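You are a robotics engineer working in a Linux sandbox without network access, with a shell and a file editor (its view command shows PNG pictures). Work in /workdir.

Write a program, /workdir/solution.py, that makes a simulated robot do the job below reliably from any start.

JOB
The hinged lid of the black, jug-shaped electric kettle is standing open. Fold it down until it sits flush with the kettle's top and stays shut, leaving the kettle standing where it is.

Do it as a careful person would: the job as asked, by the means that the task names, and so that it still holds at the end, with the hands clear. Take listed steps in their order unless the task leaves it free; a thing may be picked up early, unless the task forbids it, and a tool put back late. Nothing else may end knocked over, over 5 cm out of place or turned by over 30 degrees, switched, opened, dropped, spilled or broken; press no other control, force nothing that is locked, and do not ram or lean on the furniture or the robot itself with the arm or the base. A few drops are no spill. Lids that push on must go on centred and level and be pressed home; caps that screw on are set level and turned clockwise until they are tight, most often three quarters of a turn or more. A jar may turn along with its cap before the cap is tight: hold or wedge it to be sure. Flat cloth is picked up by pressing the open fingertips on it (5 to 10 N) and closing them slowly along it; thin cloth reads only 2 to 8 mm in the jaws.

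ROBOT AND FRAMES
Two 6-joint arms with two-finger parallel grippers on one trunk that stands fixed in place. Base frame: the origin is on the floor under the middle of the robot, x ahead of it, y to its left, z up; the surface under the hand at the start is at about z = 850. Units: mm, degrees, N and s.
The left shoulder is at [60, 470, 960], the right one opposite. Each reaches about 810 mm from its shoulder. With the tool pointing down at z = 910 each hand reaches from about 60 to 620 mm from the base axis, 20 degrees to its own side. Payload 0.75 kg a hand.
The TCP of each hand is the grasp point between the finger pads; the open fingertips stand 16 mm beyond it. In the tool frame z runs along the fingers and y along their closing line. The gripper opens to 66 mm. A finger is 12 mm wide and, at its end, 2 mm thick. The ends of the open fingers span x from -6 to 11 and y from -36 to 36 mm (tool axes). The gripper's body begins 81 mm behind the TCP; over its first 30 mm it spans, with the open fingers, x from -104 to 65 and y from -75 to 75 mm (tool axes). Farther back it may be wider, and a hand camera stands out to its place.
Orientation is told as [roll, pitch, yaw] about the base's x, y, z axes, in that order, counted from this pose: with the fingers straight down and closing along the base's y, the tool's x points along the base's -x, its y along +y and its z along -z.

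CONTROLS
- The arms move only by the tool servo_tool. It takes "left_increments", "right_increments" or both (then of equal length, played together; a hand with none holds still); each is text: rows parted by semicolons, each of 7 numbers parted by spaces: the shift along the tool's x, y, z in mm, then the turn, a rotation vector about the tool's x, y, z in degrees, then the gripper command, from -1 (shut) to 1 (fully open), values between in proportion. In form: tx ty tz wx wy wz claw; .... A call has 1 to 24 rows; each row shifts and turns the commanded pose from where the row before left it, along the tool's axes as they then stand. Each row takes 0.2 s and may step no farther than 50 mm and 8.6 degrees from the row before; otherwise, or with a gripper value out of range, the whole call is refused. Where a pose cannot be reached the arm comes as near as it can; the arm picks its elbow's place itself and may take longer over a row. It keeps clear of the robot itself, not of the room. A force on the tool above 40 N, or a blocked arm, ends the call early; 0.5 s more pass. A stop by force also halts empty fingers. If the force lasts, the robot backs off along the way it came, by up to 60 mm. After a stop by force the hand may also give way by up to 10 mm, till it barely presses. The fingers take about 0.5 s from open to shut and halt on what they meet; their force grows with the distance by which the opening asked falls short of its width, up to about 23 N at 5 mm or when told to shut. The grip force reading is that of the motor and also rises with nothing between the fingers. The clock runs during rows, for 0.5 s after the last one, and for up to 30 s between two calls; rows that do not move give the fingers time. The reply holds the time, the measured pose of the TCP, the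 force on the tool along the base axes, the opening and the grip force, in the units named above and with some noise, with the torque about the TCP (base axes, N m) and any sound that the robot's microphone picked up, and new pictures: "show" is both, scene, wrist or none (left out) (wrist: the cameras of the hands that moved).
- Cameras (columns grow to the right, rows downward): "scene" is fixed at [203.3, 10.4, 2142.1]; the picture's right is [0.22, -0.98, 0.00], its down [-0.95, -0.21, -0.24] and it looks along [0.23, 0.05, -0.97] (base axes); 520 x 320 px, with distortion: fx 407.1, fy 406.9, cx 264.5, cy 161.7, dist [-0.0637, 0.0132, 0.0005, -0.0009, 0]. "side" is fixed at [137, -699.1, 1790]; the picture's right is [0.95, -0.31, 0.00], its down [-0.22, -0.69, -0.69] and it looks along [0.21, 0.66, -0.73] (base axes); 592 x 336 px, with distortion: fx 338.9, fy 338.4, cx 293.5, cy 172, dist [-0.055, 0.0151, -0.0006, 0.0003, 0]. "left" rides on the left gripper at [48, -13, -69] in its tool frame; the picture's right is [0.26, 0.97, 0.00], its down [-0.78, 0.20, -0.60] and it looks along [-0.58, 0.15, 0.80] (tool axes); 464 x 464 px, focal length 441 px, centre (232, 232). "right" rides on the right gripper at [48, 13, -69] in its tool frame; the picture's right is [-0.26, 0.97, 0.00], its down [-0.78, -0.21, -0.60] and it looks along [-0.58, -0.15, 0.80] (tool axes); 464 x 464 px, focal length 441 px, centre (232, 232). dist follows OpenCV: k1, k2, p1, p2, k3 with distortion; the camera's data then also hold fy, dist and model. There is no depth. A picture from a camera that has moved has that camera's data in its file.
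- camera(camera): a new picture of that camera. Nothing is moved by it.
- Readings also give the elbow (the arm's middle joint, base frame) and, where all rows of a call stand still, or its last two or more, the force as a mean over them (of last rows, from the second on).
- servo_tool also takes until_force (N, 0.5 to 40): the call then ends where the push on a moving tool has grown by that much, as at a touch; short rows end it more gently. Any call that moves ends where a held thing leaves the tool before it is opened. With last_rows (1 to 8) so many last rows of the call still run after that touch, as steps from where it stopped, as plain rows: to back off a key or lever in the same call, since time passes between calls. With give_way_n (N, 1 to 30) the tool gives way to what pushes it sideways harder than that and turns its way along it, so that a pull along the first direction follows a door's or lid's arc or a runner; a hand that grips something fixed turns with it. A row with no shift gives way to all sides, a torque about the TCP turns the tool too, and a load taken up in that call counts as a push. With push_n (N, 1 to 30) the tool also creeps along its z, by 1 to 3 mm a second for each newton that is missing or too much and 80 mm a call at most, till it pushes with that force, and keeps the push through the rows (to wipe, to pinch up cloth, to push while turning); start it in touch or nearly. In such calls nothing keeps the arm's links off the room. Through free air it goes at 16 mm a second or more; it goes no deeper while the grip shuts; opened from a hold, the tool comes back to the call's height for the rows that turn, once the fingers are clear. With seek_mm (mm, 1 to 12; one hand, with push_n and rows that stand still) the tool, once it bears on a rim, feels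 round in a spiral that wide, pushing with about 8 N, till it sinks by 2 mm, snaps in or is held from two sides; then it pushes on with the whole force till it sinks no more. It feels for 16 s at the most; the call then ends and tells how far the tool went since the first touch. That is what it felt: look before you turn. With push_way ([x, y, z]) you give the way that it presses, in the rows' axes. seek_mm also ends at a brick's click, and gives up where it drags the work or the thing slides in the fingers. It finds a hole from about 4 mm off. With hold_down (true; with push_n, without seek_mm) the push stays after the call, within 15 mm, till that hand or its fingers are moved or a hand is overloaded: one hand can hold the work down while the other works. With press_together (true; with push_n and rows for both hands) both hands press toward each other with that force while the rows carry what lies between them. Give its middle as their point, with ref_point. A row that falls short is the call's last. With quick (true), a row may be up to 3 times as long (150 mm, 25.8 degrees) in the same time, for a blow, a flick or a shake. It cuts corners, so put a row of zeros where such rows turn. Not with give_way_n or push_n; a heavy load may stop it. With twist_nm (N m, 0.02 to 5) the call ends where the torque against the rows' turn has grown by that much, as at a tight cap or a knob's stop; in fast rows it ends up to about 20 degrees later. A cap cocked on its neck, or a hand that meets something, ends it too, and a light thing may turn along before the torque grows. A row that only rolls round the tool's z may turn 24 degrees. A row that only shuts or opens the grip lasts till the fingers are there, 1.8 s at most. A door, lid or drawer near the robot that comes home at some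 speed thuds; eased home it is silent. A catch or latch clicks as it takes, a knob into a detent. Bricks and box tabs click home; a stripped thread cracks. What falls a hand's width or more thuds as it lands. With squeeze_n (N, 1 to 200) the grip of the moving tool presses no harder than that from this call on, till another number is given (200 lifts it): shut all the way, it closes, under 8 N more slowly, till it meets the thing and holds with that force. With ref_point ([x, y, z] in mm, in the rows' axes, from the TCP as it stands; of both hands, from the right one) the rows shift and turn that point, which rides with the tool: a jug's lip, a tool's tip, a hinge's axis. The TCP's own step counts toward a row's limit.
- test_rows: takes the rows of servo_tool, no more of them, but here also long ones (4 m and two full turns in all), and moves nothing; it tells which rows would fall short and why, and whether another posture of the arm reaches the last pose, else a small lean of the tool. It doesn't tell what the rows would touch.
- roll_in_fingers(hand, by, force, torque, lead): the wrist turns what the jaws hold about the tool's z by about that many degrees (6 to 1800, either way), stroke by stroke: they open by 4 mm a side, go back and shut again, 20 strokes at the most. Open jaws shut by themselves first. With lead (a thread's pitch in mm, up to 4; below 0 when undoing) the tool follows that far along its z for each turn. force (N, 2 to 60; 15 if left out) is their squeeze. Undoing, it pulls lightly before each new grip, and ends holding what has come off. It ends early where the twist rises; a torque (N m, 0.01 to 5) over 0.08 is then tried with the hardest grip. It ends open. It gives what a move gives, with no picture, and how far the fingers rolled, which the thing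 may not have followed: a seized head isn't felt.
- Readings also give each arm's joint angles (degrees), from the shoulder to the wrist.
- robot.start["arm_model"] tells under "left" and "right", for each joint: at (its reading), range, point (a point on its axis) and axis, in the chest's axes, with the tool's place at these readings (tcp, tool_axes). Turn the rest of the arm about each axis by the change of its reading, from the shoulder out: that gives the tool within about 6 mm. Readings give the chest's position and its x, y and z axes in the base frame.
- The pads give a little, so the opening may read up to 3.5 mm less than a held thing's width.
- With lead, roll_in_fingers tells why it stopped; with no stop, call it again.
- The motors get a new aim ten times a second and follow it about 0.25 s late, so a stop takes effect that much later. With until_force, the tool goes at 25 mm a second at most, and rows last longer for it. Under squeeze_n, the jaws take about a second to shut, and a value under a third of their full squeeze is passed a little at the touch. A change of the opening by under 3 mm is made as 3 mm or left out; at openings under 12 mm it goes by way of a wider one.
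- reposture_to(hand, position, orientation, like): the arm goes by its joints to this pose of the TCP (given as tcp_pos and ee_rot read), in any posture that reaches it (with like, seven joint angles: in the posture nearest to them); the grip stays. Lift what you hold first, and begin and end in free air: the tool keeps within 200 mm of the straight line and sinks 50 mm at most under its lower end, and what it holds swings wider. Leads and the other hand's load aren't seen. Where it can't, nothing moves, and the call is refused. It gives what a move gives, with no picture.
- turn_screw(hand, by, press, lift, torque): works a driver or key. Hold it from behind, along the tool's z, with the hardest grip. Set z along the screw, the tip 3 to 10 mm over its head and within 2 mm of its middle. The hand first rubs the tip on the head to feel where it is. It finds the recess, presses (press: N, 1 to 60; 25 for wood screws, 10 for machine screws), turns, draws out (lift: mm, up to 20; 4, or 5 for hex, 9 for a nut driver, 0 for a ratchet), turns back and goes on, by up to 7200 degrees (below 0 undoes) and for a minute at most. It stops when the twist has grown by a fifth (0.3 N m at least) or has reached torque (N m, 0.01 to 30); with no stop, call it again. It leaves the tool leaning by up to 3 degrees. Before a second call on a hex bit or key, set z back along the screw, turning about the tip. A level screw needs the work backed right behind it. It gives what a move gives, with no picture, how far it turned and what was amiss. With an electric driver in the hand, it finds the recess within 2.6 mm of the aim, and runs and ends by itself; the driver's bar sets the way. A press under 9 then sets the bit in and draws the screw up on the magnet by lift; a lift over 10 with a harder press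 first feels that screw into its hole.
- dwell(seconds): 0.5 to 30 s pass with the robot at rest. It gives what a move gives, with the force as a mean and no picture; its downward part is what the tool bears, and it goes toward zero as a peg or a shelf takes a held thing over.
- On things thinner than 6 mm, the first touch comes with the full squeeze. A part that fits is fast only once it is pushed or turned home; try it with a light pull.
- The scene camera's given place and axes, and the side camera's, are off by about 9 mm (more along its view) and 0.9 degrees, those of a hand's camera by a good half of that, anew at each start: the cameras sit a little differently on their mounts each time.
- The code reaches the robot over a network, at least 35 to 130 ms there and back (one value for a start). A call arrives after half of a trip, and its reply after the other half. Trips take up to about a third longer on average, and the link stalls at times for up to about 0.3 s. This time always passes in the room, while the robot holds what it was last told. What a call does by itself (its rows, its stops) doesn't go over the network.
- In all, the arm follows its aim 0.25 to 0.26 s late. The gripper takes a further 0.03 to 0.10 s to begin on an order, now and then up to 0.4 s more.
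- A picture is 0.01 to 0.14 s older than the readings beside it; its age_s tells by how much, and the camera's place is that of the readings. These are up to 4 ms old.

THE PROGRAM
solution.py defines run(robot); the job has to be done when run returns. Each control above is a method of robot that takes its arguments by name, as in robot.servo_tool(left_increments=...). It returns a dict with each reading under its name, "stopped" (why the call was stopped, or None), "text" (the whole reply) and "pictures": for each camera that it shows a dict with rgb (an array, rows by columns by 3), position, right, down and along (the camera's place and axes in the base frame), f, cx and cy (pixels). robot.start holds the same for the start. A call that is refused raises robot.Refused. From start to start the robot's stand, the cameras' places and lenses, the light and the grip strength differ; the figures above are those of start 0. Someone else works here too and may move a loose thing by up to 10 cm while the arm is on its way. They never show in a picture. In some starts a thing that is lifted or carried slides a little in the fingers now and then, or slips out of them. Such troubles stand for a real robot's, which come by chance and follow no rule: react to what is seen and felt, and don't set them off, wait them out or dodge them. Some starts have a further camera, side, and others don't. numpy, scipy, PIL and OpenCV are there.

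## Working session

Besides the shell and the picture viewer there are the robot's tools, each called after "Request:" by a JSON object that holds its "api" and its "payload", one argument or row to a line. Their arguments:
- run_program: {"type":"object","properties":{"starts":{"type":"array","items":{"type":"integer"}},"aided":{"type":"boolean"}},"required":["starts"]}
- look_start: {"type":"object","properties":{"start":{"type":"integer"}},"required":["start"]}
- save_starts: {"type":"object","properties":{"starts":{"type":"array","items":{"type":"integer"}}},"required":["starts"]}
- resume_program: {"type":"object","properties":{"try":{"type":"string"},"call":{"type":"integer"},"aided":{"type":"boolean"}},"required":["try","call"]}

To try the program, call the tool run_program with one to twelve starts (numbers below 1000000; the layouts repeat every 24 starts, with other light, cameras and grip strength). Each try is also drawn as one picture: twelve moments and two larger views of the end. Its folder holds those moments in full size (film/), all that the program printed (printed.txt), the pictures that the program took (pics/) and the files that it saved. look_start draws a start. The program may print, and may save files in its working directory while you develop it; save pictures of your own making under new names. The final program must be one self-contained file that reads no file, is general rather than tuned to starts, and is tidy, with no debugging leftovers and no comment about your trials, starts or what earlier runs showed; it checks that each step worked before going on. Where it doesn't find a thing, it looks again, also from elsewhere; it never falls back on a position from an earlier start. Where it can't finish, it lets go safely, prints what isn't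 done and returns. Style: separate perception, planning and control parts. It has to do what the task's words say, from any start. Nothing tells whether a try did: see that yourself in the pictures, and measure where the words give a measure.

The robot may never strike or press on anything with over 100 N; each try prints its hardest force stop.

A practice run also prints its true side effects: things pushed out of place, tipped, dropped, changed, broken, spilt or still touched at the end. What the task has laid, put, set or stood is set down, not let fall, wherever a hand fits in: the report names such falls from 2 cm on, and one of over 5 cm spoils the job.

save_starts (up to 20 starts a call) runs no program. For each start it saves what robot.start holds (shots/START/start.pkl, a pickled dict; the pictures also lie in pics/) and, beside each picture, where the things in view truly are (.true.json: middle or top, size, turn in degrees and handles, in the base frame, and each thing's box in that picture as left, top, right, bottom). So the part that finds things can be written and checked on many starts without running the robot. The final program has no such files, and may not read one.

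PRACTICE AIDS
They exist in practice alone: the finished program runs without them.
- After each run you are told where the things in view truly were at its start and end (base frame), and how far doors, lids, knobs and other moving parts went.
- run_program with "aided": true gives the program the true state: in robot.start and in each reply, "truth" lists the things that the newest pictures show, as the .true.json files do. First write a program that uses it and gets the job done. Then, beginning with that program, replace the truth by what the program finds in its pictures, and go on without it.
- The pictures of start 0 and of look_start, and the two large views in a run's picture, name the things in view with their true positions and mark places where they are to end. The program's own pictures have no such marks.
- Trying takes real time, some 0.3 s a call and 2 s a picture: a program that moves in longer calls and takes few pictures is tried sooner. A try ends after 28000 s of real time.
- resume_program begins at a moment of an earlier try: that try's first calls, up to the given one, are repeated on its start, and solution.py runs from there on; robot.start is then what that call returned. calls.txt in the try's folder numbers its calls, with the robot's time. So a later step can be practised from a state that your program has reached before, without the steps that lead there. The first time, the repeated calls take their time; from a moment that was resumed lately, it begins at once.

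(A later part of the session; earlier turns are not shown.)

```bash
cd /workdir && wc -l main.py && cat main.py
```

```text
716 main.py
"""Fold down the lid of the electric kettle and press it until its catch takes.

The kettle is found by fitting a model of its outline to pictures, first those of the fixed
cameras, then those of the working hand. One hand folds the lid over from behind with shut
fingertips, and the hand on the spout's side presses its front edge home. The catch's click and a
close look at the seam tell whether it is shut.

Units: mm, degrees, N. Kettle frame: origin under the jug's axis, x toward the spout, z up.
"""
from dataclasses import dataclass, replace
from functools import lru_cache

import cv2
import numpy as np
from scipy.ndimage import grey_closing, map_coordinates, uniform_filter1d
from scipy.spatial.transform import Rotation

UP = np.array([0.0, 0.0, 1.0])
COUNTER_Z = 850.0
TOOL_DOWN = np.diag([-1.0, 1.0, -1.0])
FINGERTIP = np.array([0.0, 0.0, 16.0])


class GiveUp(Exception):
    """The job can't be finished; the message says why."""


def turn(axes, degrees):
    return Rotation.from_euler(axes, degrees, degrees=True).as_matrix()


def tool_pose(reading, side):
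    """The TCP and the tool's axes (as columns) in a reading."""
    return np.array(reading[f"{side}_tcp_pos"]), turn("xyz", reading[f"{side}_ee_rot"]) @ TOOL_DOWN


# ------------------------------------------------------------------------------------------------
# The kettle's shape
# ------------------------------------------------------------------------------------------------

BODY_PROFILE = ((75, 0), (74.5, 12), (72.2, 60), (66.5, 130), (59, 199))    # radius, height
RIM_RADIUS, RIM_Z = 61.2, 205.0
LID_RADIUS, LID_EDGE_Z, LID_RISE = 57.7, 205.5, 7.5
HINGE = np.array([-24.0, 0.0, 212.0])
SPOUT_LIP = np.array([[55, 27.4, 204.3], [71.4, 14.5, 204.7], [84, 0, 204.8],
                      [71.4, -14.5, 204.7], [55, -27.4, 204.3]])
SPOUT_FOOT = (58, 0, 149)
HANDLE_OUTER = ((-45, 218), (-94, 215), (-124, 182), (-136, 126), (-129, 79), (-121, 50), (-80, 4))
HANDLE_INNER = ((-45, 201), (-66, 178), (-98, 174), (-109, 125), (-102, 89), (-97, 65), (-73, 40))
HANDLE_SPINE = ((-79, 18), (-66, 190), (-50, 190), (-50, 18))
HANDLE_HALF_WIDTH, HANDLE_SKEW = 9.8, 4.0
LID_OPEN, LID_DOWN = 85.0, 2.0


def ring(radius, z):
    angles = np.radians(np.arange(0, 360, 7.5))
    return np.column_stack([radius * np.cos(angles), radius * np.sin(angles), np.full(48, z)])


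def lid_height(radius):
    return LID_EDGE_Z + LID_RISE * (1 - (radius / LID_RADIUS) ** 2)


def about_hinge(points, angle):
    """Where points of the shut lid are once it has been opened by this angle."""
    return (np.asarray(points, float) - HINGE) @ turn("y", -angle).T + HINGE


@lru_cache(maxsize=None)
def flank_parts():
    """The jug's wall and the spout's underside, as the corners of convex pieces."""
    return [np.vstack([ring(*level) for level in BODY_PROFILE]),
            np.vstack([SPOUT_LIP - [2, 0, 3], SPOUT_FOOT])]


@lru_cache(maxsize=None)
def top_parts():
    """The rim, the fixed part of the top, the spout's lip and the handle, likewise."""
    dome = np.vstack([ring(r, lid_height(r)) for r in (LID_RADIUS, 45, 30)])
    octagon = [(t, s * w) for t, w in ((0, 0.5), (0.25, 1), (0.75, 1), (1, 0.5)) for s in (-1, 1)]
    sections = [np.array([[xo + t * (xi - xo), w * HANDLE_HALF_WIDTH, zo + t * (zi - zo)]
                          for t, w in octagon])
                for (xo, zo), (xi, zi) in zip(HANDLE_OUTER, HANDLE_INNER)]
    handle = [np.vstack(pair) for pair in zip(sections, sections[1:])]
    handle.append(np.array([[x, y, z] for x, z in HANDLE_SPINE for y in (-12.0, 12.0)]))
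    return [np.vstack([ring(RIM_RADIUS, RIM_Z - 3), ring(RIM_RADIUS, RIM_Z)]),
            dome[dome[:, 0] <= HINGE[0]], SPOUT_LIP,
            *(piece @ turn("z", HANDLE_SKEW).T for piece in handle)]


@lru_cache(maxsize=None)
def lid_part(angle):
    dome = np.vstack([ring(r, lid_height(r)) for r in (LID_RADIUS, 50, 38, 23, 9)])
    dome = dome[dome[:, 0] > HINGE[0] - 6]
    dome[:, 0] = np.maximum(dome[:, 0], HINGE[0])
    return about_hinge(dome, angle)


@dataclass(frozen=True)
class Kettle:
    """An estimate of the kettle.

    pose holds x, y, z and yaw, then the rotation vector by which the camera that saw it is turned
    from its readings. support is the share of its outline that was found in the picture.
    """
    pose: np.ndarray
    lid: float
    support: float = 0.0

    def place(self, points):
        """Points of the kettle frame in the base frame."""
        return np.asarray(points, float) @ turn("z", self.pose[3]).T + self.pose[:3]


# ------------------------------------------------------------------------------------------------
# Perception
# ------------------------------------------------------------------------------------------------

MIN_SUPPORT = 0.72
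SEARCH_REACH = 120.0
DIRECTIONS, EDGE_SLOPE = 36, 0.12
MIRROR_ELEVATION = 67.0
FIXED_CAMERA_SPREAD = np.array([30, 30, 8, 20, 0.05, 0.05, 0.05])
HAND_CAMERA_SPREAD = np.array([40, 40, 6, 20, 4, 4, 3])
TRACKING_SPREAD = np.array([10, 10, 5, 5, 1.5, 1.5, 1.5])
OPEN_FINGER = np.array([[x, y, 19] for x in (-9, 12) for y in (29, 39)]
                       + [[x, y, -38] for x in (-24, 28) for y in (29, 52)], float)


class View:
    """One picture. A hand's picture comes with that tool's pose, and shows its open fingers."""

    def __init__(self, camera, tool=None):
        self.camera = camera
        self.brightness = self.camera["rgb"].astype(np.float32).mean(axis=2)
        self.shade = cv2.GaussianBlur(np.log(self.brightness + 40), (0, 0), 0.7)
        self.clear = np.zeros(self.shade.shape, np.uint8)
        self.clear[4:-4, 4:-4] = 1
        self.pivot, self.spread = self.camera["position"], FIXED_CAMERA_SPREAD
        if tool:
            self.pivot, axes = tool
            self.spread = HAND_CAMERA_SPREAD
            for mirror in (1, -1):
                corners = self.project(self.pivot + (OPEN_FINGER * [1, mirror, 1]) @ axes.T)
                cv2.fillConvexPoly(self.clear, cv2.convexHull(corners.astype(np.int32)), 0)

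    def project(self, points):
        cam = self.camera
        ray = points - cam["position"]
        depth = np.maximum(ray @ cam["along"], 1.0)
        x, y = ray @ cam["right"] / depth, ray @ cam["down"] / depth
        if "dist" in cam:
            k1, k2, p1, p2, k3 = cam["dist"]
            r2 = np.minimum(x * x + y * y, 2.0)
            radial = 1 + r2 * (k1 + r2 * (k2 + r2 * k3))
            x, y = (x * radial + 2 * p1 * x * y + p2 * (r2 + 2 * x * x),
                    y * radial + 2 * p2 * x * y + p1 * (r2 + 2 * y * y))
        return np.stack([cam["cx"] + cam["f"] * x, cam["cy"] + cam.get("fy", cam["f"]) * y], -1)

    def apparent(self, points, pose):
        """Where points of the kettle seem to be, given the camera's error of orientation."""
        error = Rotation.from_rotvec(pose[4:], degrees=True).as_matrix()
        return (points @ turn("z", pose[3]).T + pose[:3] - self.pivot) @ error + self.pivot

    def pixels(self, points, pose):
        return self.project(self.apparent(points, pose))

    def pixels_per_mm(self, pose):
        top = pose[:3] + RIM_Z * UP
        return self.camera["f"] / np.linalg.norm(top - self.camera["position"])

    def elevation(self, pose):
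        ray = self.camera["position"] - pose[:3] - RIM_Z * UP
        return np.degrees(np.arctan2(ray[2], np.linalg.norm(ray[:2])))

    def shows(self, pixels):
        return sample(self.clear, pixels, order=0) > 0


def sample(image, pixels, order=1):
    return map_coordinates(image, [pixels[..., 1] - 0.5, pixels[..., 0] - 0.5], order=order,
                           mode="nearest")


def outline(view, pose, lid, with_flank, spacing):
    """Points of the kettle that form its silhouette, and their outward normals in the picture.

    A third array tells which are firm: all but the glossy flank's, which mirrors the counter.
    """
    step = spacing * view.pixels_per_mm(pose)
    parts = [(part, True) for part in top_parts() + [lid_part(lid)]]
    if with_flank:
        parts += [(part, False) for part in flank_parts()]
    samples, hulls = [], []
    for part, firm in parts:
        flat = view.pixels(part, pose)
        order = cv2.convexHull(flat.astype(np.float32), returnPoints=False).ravel()
        corners, starts = part[order], flat[order]
        sides = np.roll(starts, -1, axis=0) - starts
        lengths = np.linalg.norm(sides, axis=1) + 1e-9
        outward = sides[:, ::-1] * [1, -1] / lengths[:, None]
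        run = np.concatenate([[0], np.cumsum(lengths)])
        stations = np.linspace(0, run[-1], min(int(run[-1] / step), 300) + 1, endpoint=False)
        side = np.searchsorted(run, stations, "right") - 1
        share = ((stations - run[side]) / lengths[side])[:, None]
        samples.append((corners[side] + share * (np.roll(corners, -1, axis=0) - corners)[side],
                        starts[side] + share * sides[side], outward[side], [firm] * len(side)))
        hulls.append((outward, (outward * starts).sum(axis=1)))
    points, pixels, normals, firm = map(np.concatenate, zip(*samples))
    beyond = pixels + 0.5 * normals
    free = np.all([(beyond @ outward.T > offsets).any(axis=1) for outward, offsets in hulls], 0)
    return points[free], normals[free], firm[free]


def find_edges(view, pixels, normals, reach):
    """Offset and contrast of the best step along each normal; dark to bright is preferred."""
    offsets = np.arange(-reach - 1, reach + 1.1, 0.5)
    shade = sample(view.shade, pixels[:, None] + normals[:, None] * offsets[:, None])
    offsets, rise = offsets[2:-2], shade[:, 4:] - shade[:, :-4]
    contrast = np.maximum(rise, -0.6 * rise)
    best = (contrast * np.exp(-0.5 * (offsets / reach) ** 2)).argmax(axis=1)
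    weights = contrast ** 2 * (abs(np.arange(len(offsets)) - best[:, None]) <= 4) + 1e-12
    return weights @ offsets / weights.sum(axis=1), contrast[np.arange(len(best)), best]


def fit_outline(view, guess, spread, reaches, least_points):
    """Move the guess until its outline lies on edges, looking ever less far (mm) for them.

    spread tells how far each part of the guess's pose may be off. Where fewer than least_points
    of the outline are in view, those that are lacking count as not found.
    """
    pose, support = guess.pose.copy(), 0.0
    with_flank = view.elevation(pose) < MIRROR_ELEVATION
    for reach in reaches:
        scale = view.pixels_per_mm(pose)
        points, normals, firm = outline(view, pose, guess.lid, with_flank, spacing=4.0)
        shown = view.shows(view.pixels(points, pose))
        if shown.sum() < 25:
            return replace(guess, support=0.0)
        points, normals = points[shown], normals[shown]
        pixels, reach_px = view.pixels(points, pose), max(reach * scale, 2.5)
        offsets, contrast = find_edges(view, pixels, normals, reach_px)
        edges = pixels + normals * offsets[:, None]

        def misfit(trial):
            return ((view.pixels(points, trial) - edges) * normals).sum(axis=1)

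        slopes = np.column_stack([(misfit(pose + 0.01 * d) + offsets) / 0.01 for d in np.eye(7)])
        width = max(reach_px / 4, 0.8)
        for _ in range(3):
            error = misfit(pose)
            weight = np.clip(contrast / 0.3, 0, 1) / (4 * (width ** 2 + error ** 2))
            pose -= np.linalg.solve(slopes.T @ (slopes * weight[:, None]) + np.diag(spread ** -2.0),
                                    slopes.T @ (weight * error) + (pose - guess.pose) / spread ** 2)
        found = (abs(misfit(pose)) < max(1.5 * scale, 1.0)) & (contrast > 0.07)
        support = found[firm[shown]].sum() / max(firm[shown].sum(), least_points)
    return Kettle(pose, guess.lid, support)


def direction_bin(vectors):
    angles = np.arctan2(vectors[..., 1], vectors[..., 0])
    return np.round(angles / (2 * np.pi) * DIRECTIONS).astype(int) % DIRECTIONS


def nearby_edges(view, reach):
    """For each direction and pixel, how strong an edge faces that way within reach (pixels).

    Texture, which has edges of all directions, counts for nothing.
    """
    slope = np.stack(np.gradient(view.shade)[::-1], axis=-1)
    strength = np.clip(np.linalg.norm(slope, axis=-1) / EDGE_SLOPE, 0, 1) ** 2 * view.clear
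    bins = direction_bin(slope)
    disc = cv2.getStructuringElement(cv2.MORPH_ELLIPSE, (2 * round(reach) + 1,) * 2)
    edges = np.array([cv2.dilate(strength * ((bins - k + 1) % DIRECTIONS <= 2), disc)
                      for k in range(DIRECTIONS)])
    return (edges - edges.mean(axis=0)) * view.clear


def rough_matches(view, centre, lid):
    """(score, kettle) for the best standing place round a centre (x, y), for each yaw."""
    steps = np.arange(-SEARCH_REACH, SEARCH_REACH + 1, 10.0)
    shifts = np.array([[x, y, 0] for x in steps for y in steps])
    pose = np.array([*centre, COUNTER_Z, 0, 0, 0, 0], float)
    edges = nearby_edges(view, 6 * view.pixels_per_mm(pose))
    matches = []
    for yaw in range(-180, 180, 10):
        pose[3] = yaw
        points, normals, _ = outline(view, pose, lid, with_flank=False, spacing=8.0)
        pixels = view.project(view.apparent(points, pose) + shifts[:, None])
        columns, rows = np.clip(pixels, 0, np.array(view.clear.shape[::-1]) - 1).astype(int).T
        scores = (edges[direction_bin(normals)[:, None], rows, columns].sum(axis=0)
                  / np.maximum(view.clear[rows, columns].sum(axis=0), 0.8 * len(points)))
        matches.append((scores.max(), Kettle(pose + [*shifts[scores.argmax()], 0, 0, 0, 0], lid)))
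    return matches


def search(view, centres):
    """The kettle, if it stands near one of the centres (x, y), else None."""
    fits = []
    for lid in (LID_OPEN, LID_DOWN):
        matches = [match for centre in centres for match in rough_matches(view, centre, lid)]
        matches.sort(key=lambda match: -match[0])
        fits += [fit_outline(view, kettle, view.spread, (20, 14, 10, 7, 5, 4, 3), least_points=70)
                 for _, kettle in matches[:6]]
    best = max(fits, key=lambda kettle: kettle.support)
    return best if best.support >= MIN_SUPPORT else None


def track(view, kettle):
    """The kettle measured anew where it was last seen, or None if it isn't there."""
    fit = fit_outline(view, kettle, TRACKING_SPREAD, (10, 7, 5, 4, 3, 3), least_points=35)
    return fit if fit.support >= MIN_SUPPORT else None


def with_lid_as_seen(view, kettle):
    """The kettle with its lid open if the jug's black inside shows, else with it down."""
    top = np.vstack([ring(r, lid_height(r)) for r in range(10, 55, 4)])
    pixels = view.pixels(top, kettle.pose)
    brightness, shown = sample(view.brightness, pixels), view.shows(pixels)
    mouth, fixed = shown & (top[:, 0] > HINGE[0] + 8), shown & (top[:, 0] < HINGE[0] - 4)
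    if mouth.sum() < 100 or fixed.sum() < 20:
        return kettle
    black = np.percentile(brightness[mouth], 8) < 0.5 * np.median(brightness[fixed])
    return replace(kettle, lid=LID_OPEN if black else LID_DOWN)
< truncated lines 327-381 >
...t) + FINGERTIP[2]
        tcp, axes = tool_pose(start, side)
        self.home = Posture(tcp + axes @ FINGERTIP, 0.0, 0.0)
        self.lens = (start["pictures"][side]["position"] - tcp) @ axes - FINGERTIP
        self.gaze = start["pictures"][side]["along"] @ axes

    def bearing(self, point):
        return np.degrees(np.arctan2(*(point - self.shoulder)[1::-1]))

    def axes(self, posture):
        heading = turn("ZY", [self.bearing(posture.tip), -posture.lean])
        return heading @ TOOL_DOWN @ turn("z", posture.roll)

    def to_wrist(self, posture):
        return posture.tip - self.hand_length * self.axes(posture)[:, 2] - self.shoulder

    def stretch(self, posture):
        """How far the arm is stretched out: 1 with a straight elbow."""
        return np.linalg.norm(self.to_wrist(posture)) / self.length

    def wrist_bend(self, posture):
        """The angle between forearm and tool; a straight wrist can't follow a path."""
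        wrist = self.to_wrist(posture)
        forearm = np.arctan2(wrist[2], np.hypot(*wrist[:2])) - np.arccos(min(self.stretch(posture), 1))
        return np.degrees(forearm) + 90 - posture.lean

    def clearance(self, posture, obstacles):
        """The least distance from the hand, but for its fingertips, to any of the points."""
        local = (obstacles - posture.tip) @ self.axes(posture) + FINGERTIP
        return min(np.linalg.norm(local - np.clip(local, low, high), axis=1).min()
                   for low, high in HAND_BOXES)


def plan_look(arm, foot, distance):
    """A posture in which the hand's camera looks down at a kettle standing on foot."""
    posture = Posture(foot + (RIM_Z - 15) * UP, LOOK_LEAN, arm.roll)
    posture = posture.shifted(-arm.axes(posture) @ (arm.lens + distance * arm.gaze))
    inward = turn("z", arm.bearing(posture.tip)) @ [-10.0, 0, 0]
    for _ in range(40):
        if arm.stretch(posture) > 0.96:
            posture = posture.shifted(inward)
    return posture


def fold_path(kettle, radius):
    """Fingertip places: down behind the lid, then over along its arc."""
    arc = [about_hinge(HINGE + [radius, 0, 0], angle) for angle in FOLD_ANGLES]
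    return kettle.place([arc[0] + 55 * UP] + arc)


def press_path(kettle, spot):
    """Fingertip places: above the lid's front, and on it."""
    on_lid = np.array([spot, 0, lid_height(spot)])
    return kettle.place([on_lid + HOVER * UP, on_lid])


def plan_stroke(arms, kettle, path, heading):
    """The arm and the postures that follow a path best, or None if no arm can.

    Preferred are a bent elbow, a steep tool, room round the hand, and an arm that points along
    the heading.
    """
    rungs = [ring(radius, z) for radius, z in ((20, 212), (40, 209), (62, 180), (65, 155))]
    obstacles = kettle.place(np.vstack(top_parts() + rungs))
    options = []
    for arm in arms:
        for lean in range(24, 88, 2):
            postures = [Posture(point, lean, arm.roll) for point in path]
            postures = [p.shifted(-arm.axes(p) @ FINGER_CORNER) for p in postures]
            stretch = max(arm.stretch(p) for p in postures)
            clearance = min(arm.clearance(p, obstacles) for p in postures)
            bend = min(arm.wrist_bend(p) for p in postures)
            if stretch < 0.99 and clearance > MIN_CLEARANCE and bend > MIN_WRIST_BEND:
                cost = (lean + 600 * max(stretch - 0.89, 0) + max(20 - clearance, 0)
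                        - 25 * np.cos(np.radians(arm.bearing(path[-1]) - heading)))
                options.append((cost, arm.side, postures))
    return min(options, key=lambda option: option[0])[1:] if options else None


def plan_next(arms, kettle, attempt):
    """The hand and the postures for folding the lid or, once it is down, for pressing it."""
    if kettle.lid == LID_OPEN:
        path, heading = fold_path(kettle, FOLD_RADII[attempt % 3]), kettle.pose[3]
    else:
        path, heading = press_path(kettle, PRESS_SPOTS[attempt % 3]), kettle.pose[3] + 180
    plan = plan_stroke(arms, kettle, path, heading)
    if plan is None:
        raise GiveUp("neither hand can get at the lid")
    return plan


# ------------------------------------------------------------------------------------------------
# Control
# ------------------------------------------------------------------------------------------------

OPEN, SHUT = 1.0, -1.0
TRAVEL_STEP, CLOSE_STEP, TOUCH_STEP = 35.0, 14.0, 6.0    # mm a row
TURN_STEP, ROWS_PER_CALL = 7.5, 24
MAX_PRESS_FORCE, MAX_PRESS_DEPTH = 37.5, 96.0
MAX_SLIP, MAX_SINK = 15.0, 20.0


class Hand:
    """Moves one arm through postures and keeps track of the pose that it was last told."""

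    def __init__(self, robot, side):
        self.robot, self.side = robot, side
        self.arm = ArmGeometry(robot.start, side)
        self.reading = robot.start
        self.told = tool_pose(robot.start, side)
        self.posture, self.grip = self.arm.home, OPEN
        self.parked = True
        self.clicks = 0

    @property
    def tip(self):
        tcp, axes = tool_pose(self.reading, self.side)
        return tcp + axes @ FINGERTIP

    @property
    def force(self):
        return np.linalg.norm(self.reading[f"{self.side}_wrist_force"])

    def move(self, postures, step=TRAVEL_STEP, rest=0):
        """Go through the postures, then stand for rest rows. False if the arm was stopped."""
        way = []
        for a, b in zip([self.posture, *postures], postures):
            swing = np.hypot(b.lean - a.lean, abs(b.roll - a.roll) + abs(
                self.arm.bearing(b.tip) - self.arm.bearing(a.tip)))
            count = int(np.ceil(max(np.linalg.norm(b.tip - a.tip) / step, swing / TURN_STEP, 1)))
            way += [Posture(a.tip + t * (b.tip - a.tip), a.lean + t * (b.lean - a.lean),
                            a.roll + t * (b.roll - a.roll)) for t in np.arange(1, count + 1) / count]
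        way += [way[-1]] * rest
        self.parked = False
        rows = [row for posture in way for row in self._rows_to(posture)]
        for first in range(0, len(rows), ROWS_PER_CALL):
            text = ";".join(rows[first:first + ROWS_PER_CALL])
            self.reading = self.robot.servo_tool(**{f"{self.side}_increments": text})
            self.clicks += "click" in str(self.reading.get("heard"))
            if self.reading["stopped"]:
                self._resume_from_reading()
                return False
        return True

    def _rows_to(self, posture):
        """Rows, each within the tool's limits, from the pose last told to a posture."""
        (tcp, axes), goal_axes = self.told, self.arm.axes(posture)
        goal = posture.tip - goal_axes @ FINGERTIP
        swing = Rotation.from_matrix(axes.T @ goal_axes).as_rotvec(degrees=True)
        count = int(np.ceil(max(np.linalg.norm(goal - tcp) / 48, np.linalg.norm(swing) / 8.4, 1)))
        rows = []
        for _ in range(count):
            numbers = [*((goal - tcp) / count @ axes), *(swing / count), self.grip]
            rows.append(" ".join(f"{number:.3f}" for number in numbers))
            axes = axes @ Rotation.from_rotvec(swing / count, degrees=True).as_matrix()
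        self.told, self.posture = (goal, goal_axes), posture
        return rows

    def _resume_from_reading(self):
        self.told = tool_pose(self.reading, self.side)
        local = turn("z", self.arm.bearing(self.tip)).T @ self.told[1]
        lean = np.degrees(np.arctan2(local[0, 2], -local[2, 2]))
        rolled = (turn("y", -lean) @ TOOL_DOWN).T @ local
        roll = np.degrees(np.arctan2(rolled[1, 0], rolled[0, 0]))
        self.posture = Posture(self.tip, lean, roll)

    def set_grip(self, grip):
        if grip != self.grip:
            self.grip = grip
            self.move([self.posture], rest=3)

    def rise(self, z):
        """Go straight up to a height, leaning the tool further out where the arm is too short."""
        goal = self.posture.shifted(max(z - self.posture.tip[2], 0) * UP)
        while self.arm.stretch(goal) > 0.97 and goal.lean < 90:
            goal = replace(goal, lean=goal.lean + 2)
        return self.move([goal], CLOSE_STEP)

    def view_from(self, posture, step=TRAVEL_STEP):
        """Go to a posture, by a higher way if the arm is stopped, and take a picture there."""
        if not self.move([posture], step, rest=1):
            self.rise(max(self.posture.tip[2], posture.tip[2]) + 30)
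            if not self.move([posture], CLOSE_STEP, rest=1):
                raise GiveUp(f"the {self.side} arm is stopped on its way")
        self.set_grip(OPEN)
        camera = self.robot.camera(camera=self.side)["pictures"][self.side]
        return View(camera, tool_pose(self.reading, self.side))

    def fold(self, postures):
        """Sweep the shut fingertips along the lid's arc, and lift them off again."""
        self.set_grip(SHUT)
        if self.move(postures[:2], CLOSE_STEP):
            self.move(postures[2:], TOUCH_STEP)
        self.rise(postures[0].tip[2])

    def press(self, postures):
        """Bear down on the lid, ever harder, until it clicks, and lift the fingertips off again."""
        above, on_lid = postures
        near, clicks = on_lid.shifted(18 * UP), self.clicks
        self.set_grip(SHUT)
        if self.move([above, near], TOUCH_STEP):
            aim = on_lid.shifted((near.tip - self.tip) * [1, 1, 0])
            for depth in np.arange(0, MAX_PRESS_DEPTH, TOUCH_STEP):
                moved = self.move([aim.shifted(-depth * UP)], TOUCH_STEP)
                off = self.tip - on_lid.tip
                slipped = np.linalg.norm(off[:2]) > MAX_SLIP or off[2] < -MAX_SINK
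                if self.clicks > clicks or slipped or not moved or self.force > MAX_PRESS_FORCE:
                    break
        self.rise(above.tip[2] + 25)

    def park(self):
        if not self.parked:
            self.rise(self.arm.home.tip[2] + 40)
            self.grip = OPEN
            self.parked = self.move([self.arm.home])


# ------------------------------------------------------------------------------------------------
# The job
# ------------------------------------------------------------------------------------------------

COUNTER_CELLS = [(x, y) for x in (420, 660) for y in range(-480, 481, 240)]
MAX_ROUNDS, MAX_ATTEMPTS = 14, 4
MOVED = 25.0


class LidJob:
    def __init__(self, robot):
        self.robot = robot
        self.hands = {side: Hand(robot, side) for side in ("left", "right")}
        self.arms = [hand.arm for hand in self.hands.values()]
        self.attempts = {LID_OPEN: 0, LID_DOWN: 0}
        self.open_seams = {}

    def take(self, side):
        """One hand, once the other is out of its way."""
        for hand in self.hands.values():
            if hand.side != side:
                hand.park()
        return self.hands[side]

    def park(self):
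        for hand in self.hands.values():
            hand.park()

    def find_kettle(self):
        """Search the counter with the fixed cameras and, failing that, with those of the hands."""
        self.park()
        for name in ("scene", "side", "scene"):
            if name in self.robot.start["pictures"]:
                view = View(self.robot.camera(camera=name)["pictures"][name])
                kettle = search(view, COUNTER_CELLS)
                if kettle:
                    return kettle
        for side, sign in (("right", -1), ("left", 1)):
            hand = self.take(side)
            for x, y in ((540, 240), (480, 0), (620, 0)):
                foot = np.array([x, sign * y, COUNTER_Z])
                view = hand.view_from(plan_look(hand.arm, foot, FAR_LOOK))
                kettle = search(view, [foot[:2]])
                if kettle:
                    return kettle
        raise GiveUp("the kettle wasn't found")

    def inspect(self, hand, kettle):
        """Close in on the kettle look by look. Returns it and the last view, or None if it is lost."""
        distance = FAR_LOOK if hand.parked else NEAR_LOOK
        for _ in range(5):
            view = hand.view_from(plan_look(hand.arm, kettle.pose[:3], distance))
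            seen = search(view, [kettle.pose[:2]])
            if seen is None and distance == FAR_LOOK:
                break
            if seen and distance == NEAR_LOOK and np.hypot(*(seen.pose - kettle.pose)[:2]) < MOVED:
                return with_lid_as_seen(view, seen), view
            kettle, distance = (seen, NEAR_LOOK) if seen else (kettle, FAR_LOOK)
        return None

    def is_latched(self, hand, kettle, view):
        """Whether the lid has been pressed home, by the catch's click and by the seam.

        Cameras differ in sharpness, so the seam is compared with what the same one saw before.
        """
        if kettle.lid == LID_OPEN:
            for each in self.hands.values():
                each.clicks = 0
            return False
        clicked = any(each.clicks for each in self.hands.values())
        seam, open_seam = seam_width(view, kettle), self.open_seams.get(hand.side)
        if not self.attempts[LID_DOWN]:
            self.open_seams[hand.side] = None if clicked else seam
            return False
        if seam is None or open_seam is None:
            return clicked
        return seam < open_seam * (0.9 if clicked else 0.7)

    def stroke(self, hand, kettle, first):
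        """Take aim from the stroke's first posture, then fold or press unless the kettle has gone."""
        aimed = track(hand.view_from(first, CLOSE_STEP), kettle)
        if aimed is None:
            hand.rise(first.tip[2] + 25)
            return
        _, postures = plan_next([hand.arm], aimed, self.attempts[kettle.lid])
        self.attempts[kettle.lid] += 1
        if kettle.lid == LID_OPEN:
            hand.fold(postures)
        else:
            hand.press(postures)

    def shut_lid(self):
        kettle, hand = replace(self.find_kettle(), lid=LID_OPEN), None
        for _ in range(MAX_ROUNDS):
            hand = hand or self.take(plan_next(self.arms, kettle, 0)[0])
            sight = self.inspect(hand, kettle)
            if sight is None:
                kettle, hand = replace(self.find_kettle(), lid=kettle.lid), None
                continue
            kettle, view = sight
            if self.is_latched(hand, kettle, view):
                return
            if self.attempts[kettle.lid] == MAX_ATTEMPTS:
                break
            side, postures = plan_next(self.arms, kettle, self.attempts[kettle.lid])
            if side == hand.side:
                self.stroke(hand, kettle, postures[0])
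            else:
                hand = self.take(side)
        raise GiveUp("it still stands open" if kettle.lid == LID_OPEN
                     else "it is folded down, but its catch wasn't seen to take")


def run(robot):
    job = LidJob(robot)
    try:
        job.shut_lid()
        print("Done: the kettle's lid is shut.")
    except (GiveUp, robot.Refused) as reason:
        print(f"Not done: the kettle's lid isn't shut for sure: {reason}.")
    job.park()
```

```bash
cd /workdir && cat wrap.py mk.sh dbg.py util.py t9.py; ls
```

```text
# ---- development wrapper ----
import pickle as _pickle
_LOG = []
_STATE = {}
def _lid(r):
    t = [x for x in (r.get('truth') or []) if x['name'] == 'kettle lid']
    return t[0] if t else None
class _Robot:
    def __init__(self, robot):
        self._r = robot; self.start = robot.start; self.Refused = robot.Refused
    def camera(self, **kw):
        r = self._r.camera(**kw); r['kw'] = kw; _LOG.append(r); _STATE['r'] = r
        r['tool'] = _STATE.get(kw['camera'])
        if _lid(r): _STATE['lid'] = _lid(r)
        return r
    def servo_tool(self, **kw):
        r = self._r.servo_tool(**kw); r['kw'] = kw; _LOG.append(r)
        side = 'left' if 'left_increments' in kw else 'right'
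        tcp, ax = _STATE[side] = tool_pose(r, side)
        if VERBOSE or r['stopped'] or r.get('heard'):
            print('  %.0fs' % r['time_s'], side, 'rows', kw[side + '_increments'].count(';') + 1, 'tip', (tcp + ax @ FINGERTIP).round(0), 'F', np.round(r[side + '_wrist_force']), r.get('heard') or '', r['stopped'] or '')
        return r
    def __getattr__(self, n): return getattr(self._r, n)
_search, _track, _run = search, track, run
def _show(what, k):
    l = _STATE.get('lid')
    print(what, _STATE['r']['kw']['camera'], None if k is None else (k.pose.round(1).tolist(), k.lid, round(float(k.support), 2)), 'true', l and (l['pivot'], l['now']))
    _STATE['r']['fit'] = None if k is None else (k.pose, k.lid, k.support); _STATE['r']['what'] = what
def _true():
    l = _STATE['lid']
    return Kettle(np.array([l['pivot'][0], l['pivot'][1] + 24, 847, 90, 0, 0, 0.]), LID_OPEN if l['now'] > 10 else LID_DOWN, 1.0)
def search(view, centres):
    k = _search(view, centres); _show('search', k)
    if USE_TRUTH == 2:
        return _true()
    if USE_TRUTH and k is not None:
        k = replace(k, lid=LID_OPEN if _STATE['lid']['now'] > 10 else LID_DOWN)
    return k
def track(view, kettle):
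    k = _track(view, kettle); _show('track', k)
    if USE_TRUTH == 2:
        return _true()
    return k
_seam, _lidseen = seam_width, with_lid_as_seen
def seam_width(view, kettle):
    w = _seam(view, kettle); print('  seam', w and round(w, 2)); return w
def with_lid_as_seen(view, kettle):
    k = _lidseen(view, kettle); print('  lid', k.lid); return k
def run(robot):
    try:
        _run(_Robot(robot))
    finally:
        print('max F', max([round(float(np.linalg.norm(r[s + '_wrist_force']))) for r in _LOG for s in ('left', 'right') if s + '_increments' in r['kw']] or [0]))
        _pickle.dump(_LOG, open('log.pkl', 'wb'))
#!/bin/bash
# usage: mk.sh VERBOSE USE_TRUTH [extra.py]
cat main.py wrap.py > solution.py
echo "VERBOSE, USE_TRUTH = $1, $2" >> solution.py
[ -n "$3" ] && cat $3 >> solution.py
python -c "import solution"
from util import *
import main as M
def overlay(view,k,z=1,c=None,h=None,col=(255,0,0)):
    im=view.camera['rgb']
    if c is None: c=np.array(im.shape[1::-1])/2; h=im.shape[0]/2
    o=crop(im,c-.5,h,z,.7)
    if view.spread is M.HAND_CAMERA_SPREAD and z==1: o[view.clear==0]=o[view.clear==0]*.7+np.array([0,0,60])
    if k is not None:
        P,N,_=M.outline(view,k.pose,k.lid,view.elevation(k.pose)<M.MIRROR_ELEVATION,4.); U=view.pixels(P,k.pose); ok=view.shows(U)
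        for u in U[ok]: cv2.circle(o,tuple(np.round(((u-c+h)*z-.5)*8).astype(int)),8,col,-1,shift=3)
        cv2.putText(o,'%.2f lid %d'%(k.support,k.lid),(5,18),0,.55,(255,255,0),2)
    return o
def views(run):
    L=pickle.load(open(f'runs/{run}/log.pkl','rb'))
    out=[]
    for r in L:
        if 'camera' in r['kw']:
            n=r['kw']['camera']; v=M.View(r['pictures'][n],r.get('tool'))
            t=[x for x in (r.get('truth') or []) if x['name']=='kettle lid']
            v.name=n; v.truth=t[0] if t else None; v.what=r.get('what'); v.fit=M.Kettle(*r['fit']) if r.get('fit') else None; v.tool=r.get('tool'); v.r=r
            out.append(v)
    return out
RUNS=[f'009_start{s}' for s in range(3)]+[f'010_start{s}' for s in range(3,9)]
def allviews(runs=None):
    out=[]
    for r in runs or RUNS:
        for v in views(r):
            v.run=r
            if v.truth: v.true=np.array([v.truth['pivot'][0],v.truth['pivot'][1]+24,847,90,0,0,0.]); v.ang=v.truth['now']
            out.append(v)
    return out
import pickle, json, numpy as np, cv2, os
def load(s):
    return pickle.load(open(f'shots/{s}/start.pkl','rb'))
def truth(s):
    out={}
    for c in ['left','right','side','scene']:
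        p=f'shots/{s}/pics/000_{c}.true.json'
        if os.path.exists(p):
            for t in json.load(open(p))['things']: out[t['name']]=t
    return out
def sheet(ims, cols, path):
    h=max(i.shape[0] for i in ims); w=max(i.shape[1] for i in ims)
    rows=(len(ims)+cols-1)//cols
    S=np.zeros((rows*h,cols*w,3),np.uint8)
    for k,i in enumerate(ims):
        S[k//cols*h:k//cols*h+i.shape[0],k%cols*w:k%cols*w+i.shape[1]]=i
    cv2.imwrite(path,S[...,::-1])
def project(cam,P):
    P=np.asarray(P,float)-cam['position']
    z=P@cam['along']; x=P@cam['right']/z; y=P@cam['down']/z
    if 'dist' in cam:
        k1,k2,p1,p2,k3=cam['dist']; r2=x*x+y*y; k=1+r2*(k1+r2*(k2+r2*k3))
        x,y=x*k+2*p1*x*y+p2*(r2+2*x*x), y*k+p1*(r2+2*y*y)+2*p2*x*y
    return np.stack([cam['cx']+cam['f']*x, cam['cy']+cam.get('fy',cam['f'])*y],-1)
def crop(im,c,h,z,gamma=0.6):
    M=np.array([[z,0,z*(h-c[0])],[0,z,z*(h-c[1])]],float)
    o=cv2.warpAffine(im,M,(int(2*h*z),int(2*h*z)),flags=cv2.INTER_CUBIC)
    return (255*(o/255.)**gamma).astype(np.uint8)
from dbg import *
d=load(0); A=[M.ArmGeometry(d,s) for s in ('left','right')]
for c in ((520,49),(570,-1),(520,-1),(670,-1),(640,70),(640,-70),(570,99),(570,-101),(420,-1),(520,149),(450,120),(450,-70)):
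    out=[]
    for lid in (85.,2.):
        k=M.Kettle(np.array([*c,847,90,0,0,0.]),lid)
        try:
            side,P=M.plan_next(A,k,0); a=A[side=='right']; out.append((side,P[0].lean,round(float(max(a.stretch(p) for p in P)),2),round(min(a.wrist_bend(p) for p in P))))
        except M.GiveUp as e: out.append(None)
    print(c,out)
    print('     look',[(round(a.wrist_bend(p)),round(float(a.stretch(p)),2)) for a in A for p in [M.plan_look(a,np.array([*c,847.]),D) for D in (M.FAR_LOOK,M.NEAR_LOOK)]])
for r in RUNS[:3]:
    L=pickle.load(open(f'runs/{r}/log.pkl','rb'))
    print([round(x[s+'_joint angles'][5]) for x in L for s in ('left','right') if s+'_increments' in x['kw']])
K.pkl
ba.pkl
ba.py
ba2.pkl
ba2.py
dbg.py
dev.py
lib0.py
main.py
main_v1.py
mk.sh
pics
runs
shots
solution.py
start0
t1.py
t2.py
t3.py
t4.py
t5.py
t6.py
t7.py
t8.py
t9.py
util.py
v
wrap.py
```

```bash
cd /workdir && sed -n 320,390p main.py; python t9.py; ls runs
```

```text
    mouth, fixed = shown & (top[:, 0] > HINGE[0] + 8), shown & (top[:, 0] < HINGE[0] - 4)
    if mouth.sum() < 100 or fixed.sum() < 20:
        return kettle
    black = np.percentile(brightness[mouth], 8) < 0.5 * np.median(brightness[fixed])
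    return replace(kettle, lid=LID_OPEN if black else LID_DOWN)


def seam_width(view, kettle):
    """The width of the black gap under the lid's front edge, or None if that faces away."""
    toward = (view.camera["position"] - kettle.pose[:3]) @ turn("z", kettle.pose[3])
    angles = np.radians([side * angle for side in (-1, 1) for angle in range(28, 58)])
    outward = np.column_stack([np.cos(angles), np.sin(angles), np.zeros(len(angles))])
    outward = outward[outward @ toward > 0.85 * np.linalg.norm(toward[:2])]
    radii = np.arange(LID_RADIUS - 8, LID_RADIUS + 8, 0.25)
    pixels = view.pixels(outward[:, None] * radii[:, None] + LID_EDGE_Z * UP, kettle.pose)
    pixels = pixels[view.shows(pixels).all(axis=1)]
    if len(pixels) < 12:
        return None
    profiles = sample(view.brightness, pixels)
    darkness = 1 - profiles / np.maximum(grey_closing(profiles, size=(1, 21)), 1)
    return np.median(4 * uniform_filter1d(darkness, 16, axis=1).max(axis=1))


# ------------------------------------------------------------------------------------------------
# Planning
# ------------------------------------------------------------------------------------------------

CAMERA_UP_ROLL = {"left": -162.0, "right": 162.0}
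LOOK_LEAN = 68.0
FAR_LOOK, NEAR_LOOK = 380.0, 270.0
FOLD_ANGLES = (125, 110, 95, 80, 65, 50, 38)
FOLD_RADII = (62.0, 54.0, 68.0)     # from the hinge, for one attempt after another
PRESS_SPOTS = (45.0, 37.0, 52.0)    # from the lid's middle toward the spout, likewise
HOVER = 45.0
FINGER_CORNER = np.array([-5.0, 0.0, 0.0])
HAND_BOXES = (((-104, -75, -150), (65, 75, -81)), ((-28, -20, -81), (30, 20, -40)))
MIN_CLEARANCE, MIN_WRIST_BEND = 6.0, 12.0


@dataclass(frozen=True)
class Posture:
    """The fingertips' place, the tool's outward lean from straight down, and its roll."""
    tip: np.ndarray
    lean: float
    roll: float

    def shifted(self, by):
        return replace(self, tip=self.tip + by)


class ArmGeometry:
    """An arm whose tool is kept in the upright plane through its shoulder."""

    def __init__(self, start, side):
        model = start["arm_model"][side]
        shoulder, elbow, wrist = (np.array(model["point"][joint]) for joint in (1, 3, 5))
        self.side, self.roll = side, CAMERA_UP_ROLL[side]
        self.shoulder = np.array(start["chest position"]) + shoulder @ np.array(start["chest axes"])
        self.length = np.linalg.norm(elbow - shoulder) + np.linalg.norm(wrist - elbow)
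        self.hand_length = np.linalg.norm(model["tcp"] - wrist) + FINGERTIP[2]
        tcp, axes = tool_pose(start, side)
        self.home = Posture(tcp + axes @ FINGERTIP, 0.0, 0.0)
        self.lens = (start["pictures"][side]["position"] - tcp) @ axes - FINGERTIP
        self.gaze = start["pictures"][side]["along"] @ axes

    def bearing(self, point):
        return np.degrees(np.arctan2(*(point - self.shoulder)[1::-1]))

    def axes(self, posture):
        heading = turn("ZY", [self.bearing(posture.tip), -posture.lean])
        return heading @ TOOL_DOWN @ turn("z", posture.roll)
(520, 49) [('right', 70, 0.92, 13), ('left', 44, 0.89, 44)]
     look [(42, 0.82), (24, 0.77), (44, 0.89), (28, 0.85)]
(570, -1) [('right', 70, 0.91, 14), ('left', 62, 0.88, 19)]
     look [(44, 0.89), (28, 0.86), (43, 0.89), (28, 0.85)]
(520, -1) [('right', 64, 0.89, 21), ('left', 52, 0.89, 33)]
     look [(42, 0.85), (25, 0.81), (42, 0.85), (25, 0.81)]
(670, -1) [None, ('left', 72, 0.96, 14)]
     look [(49, 0.96), (38, 0.96), (49, 0.95), (38, 0.96)]
(640, 70) [None, ('left', 66, 0.89, 14)]
     look [(44, 0.9), (29, 0.87), (49, 0.96), (36, 0.95)]
(640, -70) [('right', 72, 0.92, 12), ('left', 74, 0.98, 15)]
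     look [(50, 0.96), (36, 0.95), (44, 0.9), (29, 0.87)]
(570, 99) [('left', 66, 0.92, 15), ('left', 46, 0.89, 41)]
     look [(42, 0.83), (24, 0.77), (50, 0.96), (36, 0.95)]
(570, -101) [('right', 56, 0.89, 33), ('right', 58, 0.89, 26)]
     look [(49, 0.95), (37, 0.95), (42, 0.82), (24, 0.77)]
(420, -1) [('right', 48, 0.88, 43), ('left', 36, 0.89, 54)]
     look [(42, 0.79), (24, 0.73), (42, 0.79), (24, 0.73)]
(520, 149) [('left', 56, 0.88, 28), ('left', 32, 0.89, 59)]
     look [(43, 0.76), (24, 0.69), (49, 0.96), (38, 0.96)]
(450, 120) [('left', 48, 0.89, 39), ('left', 24, 0.88, 68)]
     look [(45, 0.74), (25, 0.65), (44, 0.91), (29, 0.87)]
(450, -70) [('right', 40, 0.89, 55), ('left', 52, 0.89, 33)]
     look [(42, 0.86), (26, 0.82), (43, 0.76), (24, 0.69)]
[59, 44, 28, 28, 7, 12, 24, 28, 27, 27, 95, 108, 57, 42, 24, 52, 52, 47, 44, 43, 41, 40, 39, 38, 57, 24, 24, 24, 98, 108]
[57, 44, 27, 27, 7, 12, 24, 27, 27, 27, 98, 108, 57, 44, 28, 27, 28, 23, 20, 19, 18, 16, 15, 33, 28, 28, 28, 98, 108]
[59, 42, 25, 25, 21, 25, 38, 25, 25, 25, 95, 108, 59, 42, 25, 41, 42, 37, 34, 32, 31, 30, 28, 27, 26, 47, 25, 25, 25, 96, 108]
003_start0
004_start0
005_start0
006_start1
006_start2
006_start3
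006_start4
006_start5
006_start6
006_start7
006_start8
007_start0
008_start0
009_start0
009_start1
009_start2
010_start3
010_start4
010_start5
010_start6
010_start7
010_start8
```

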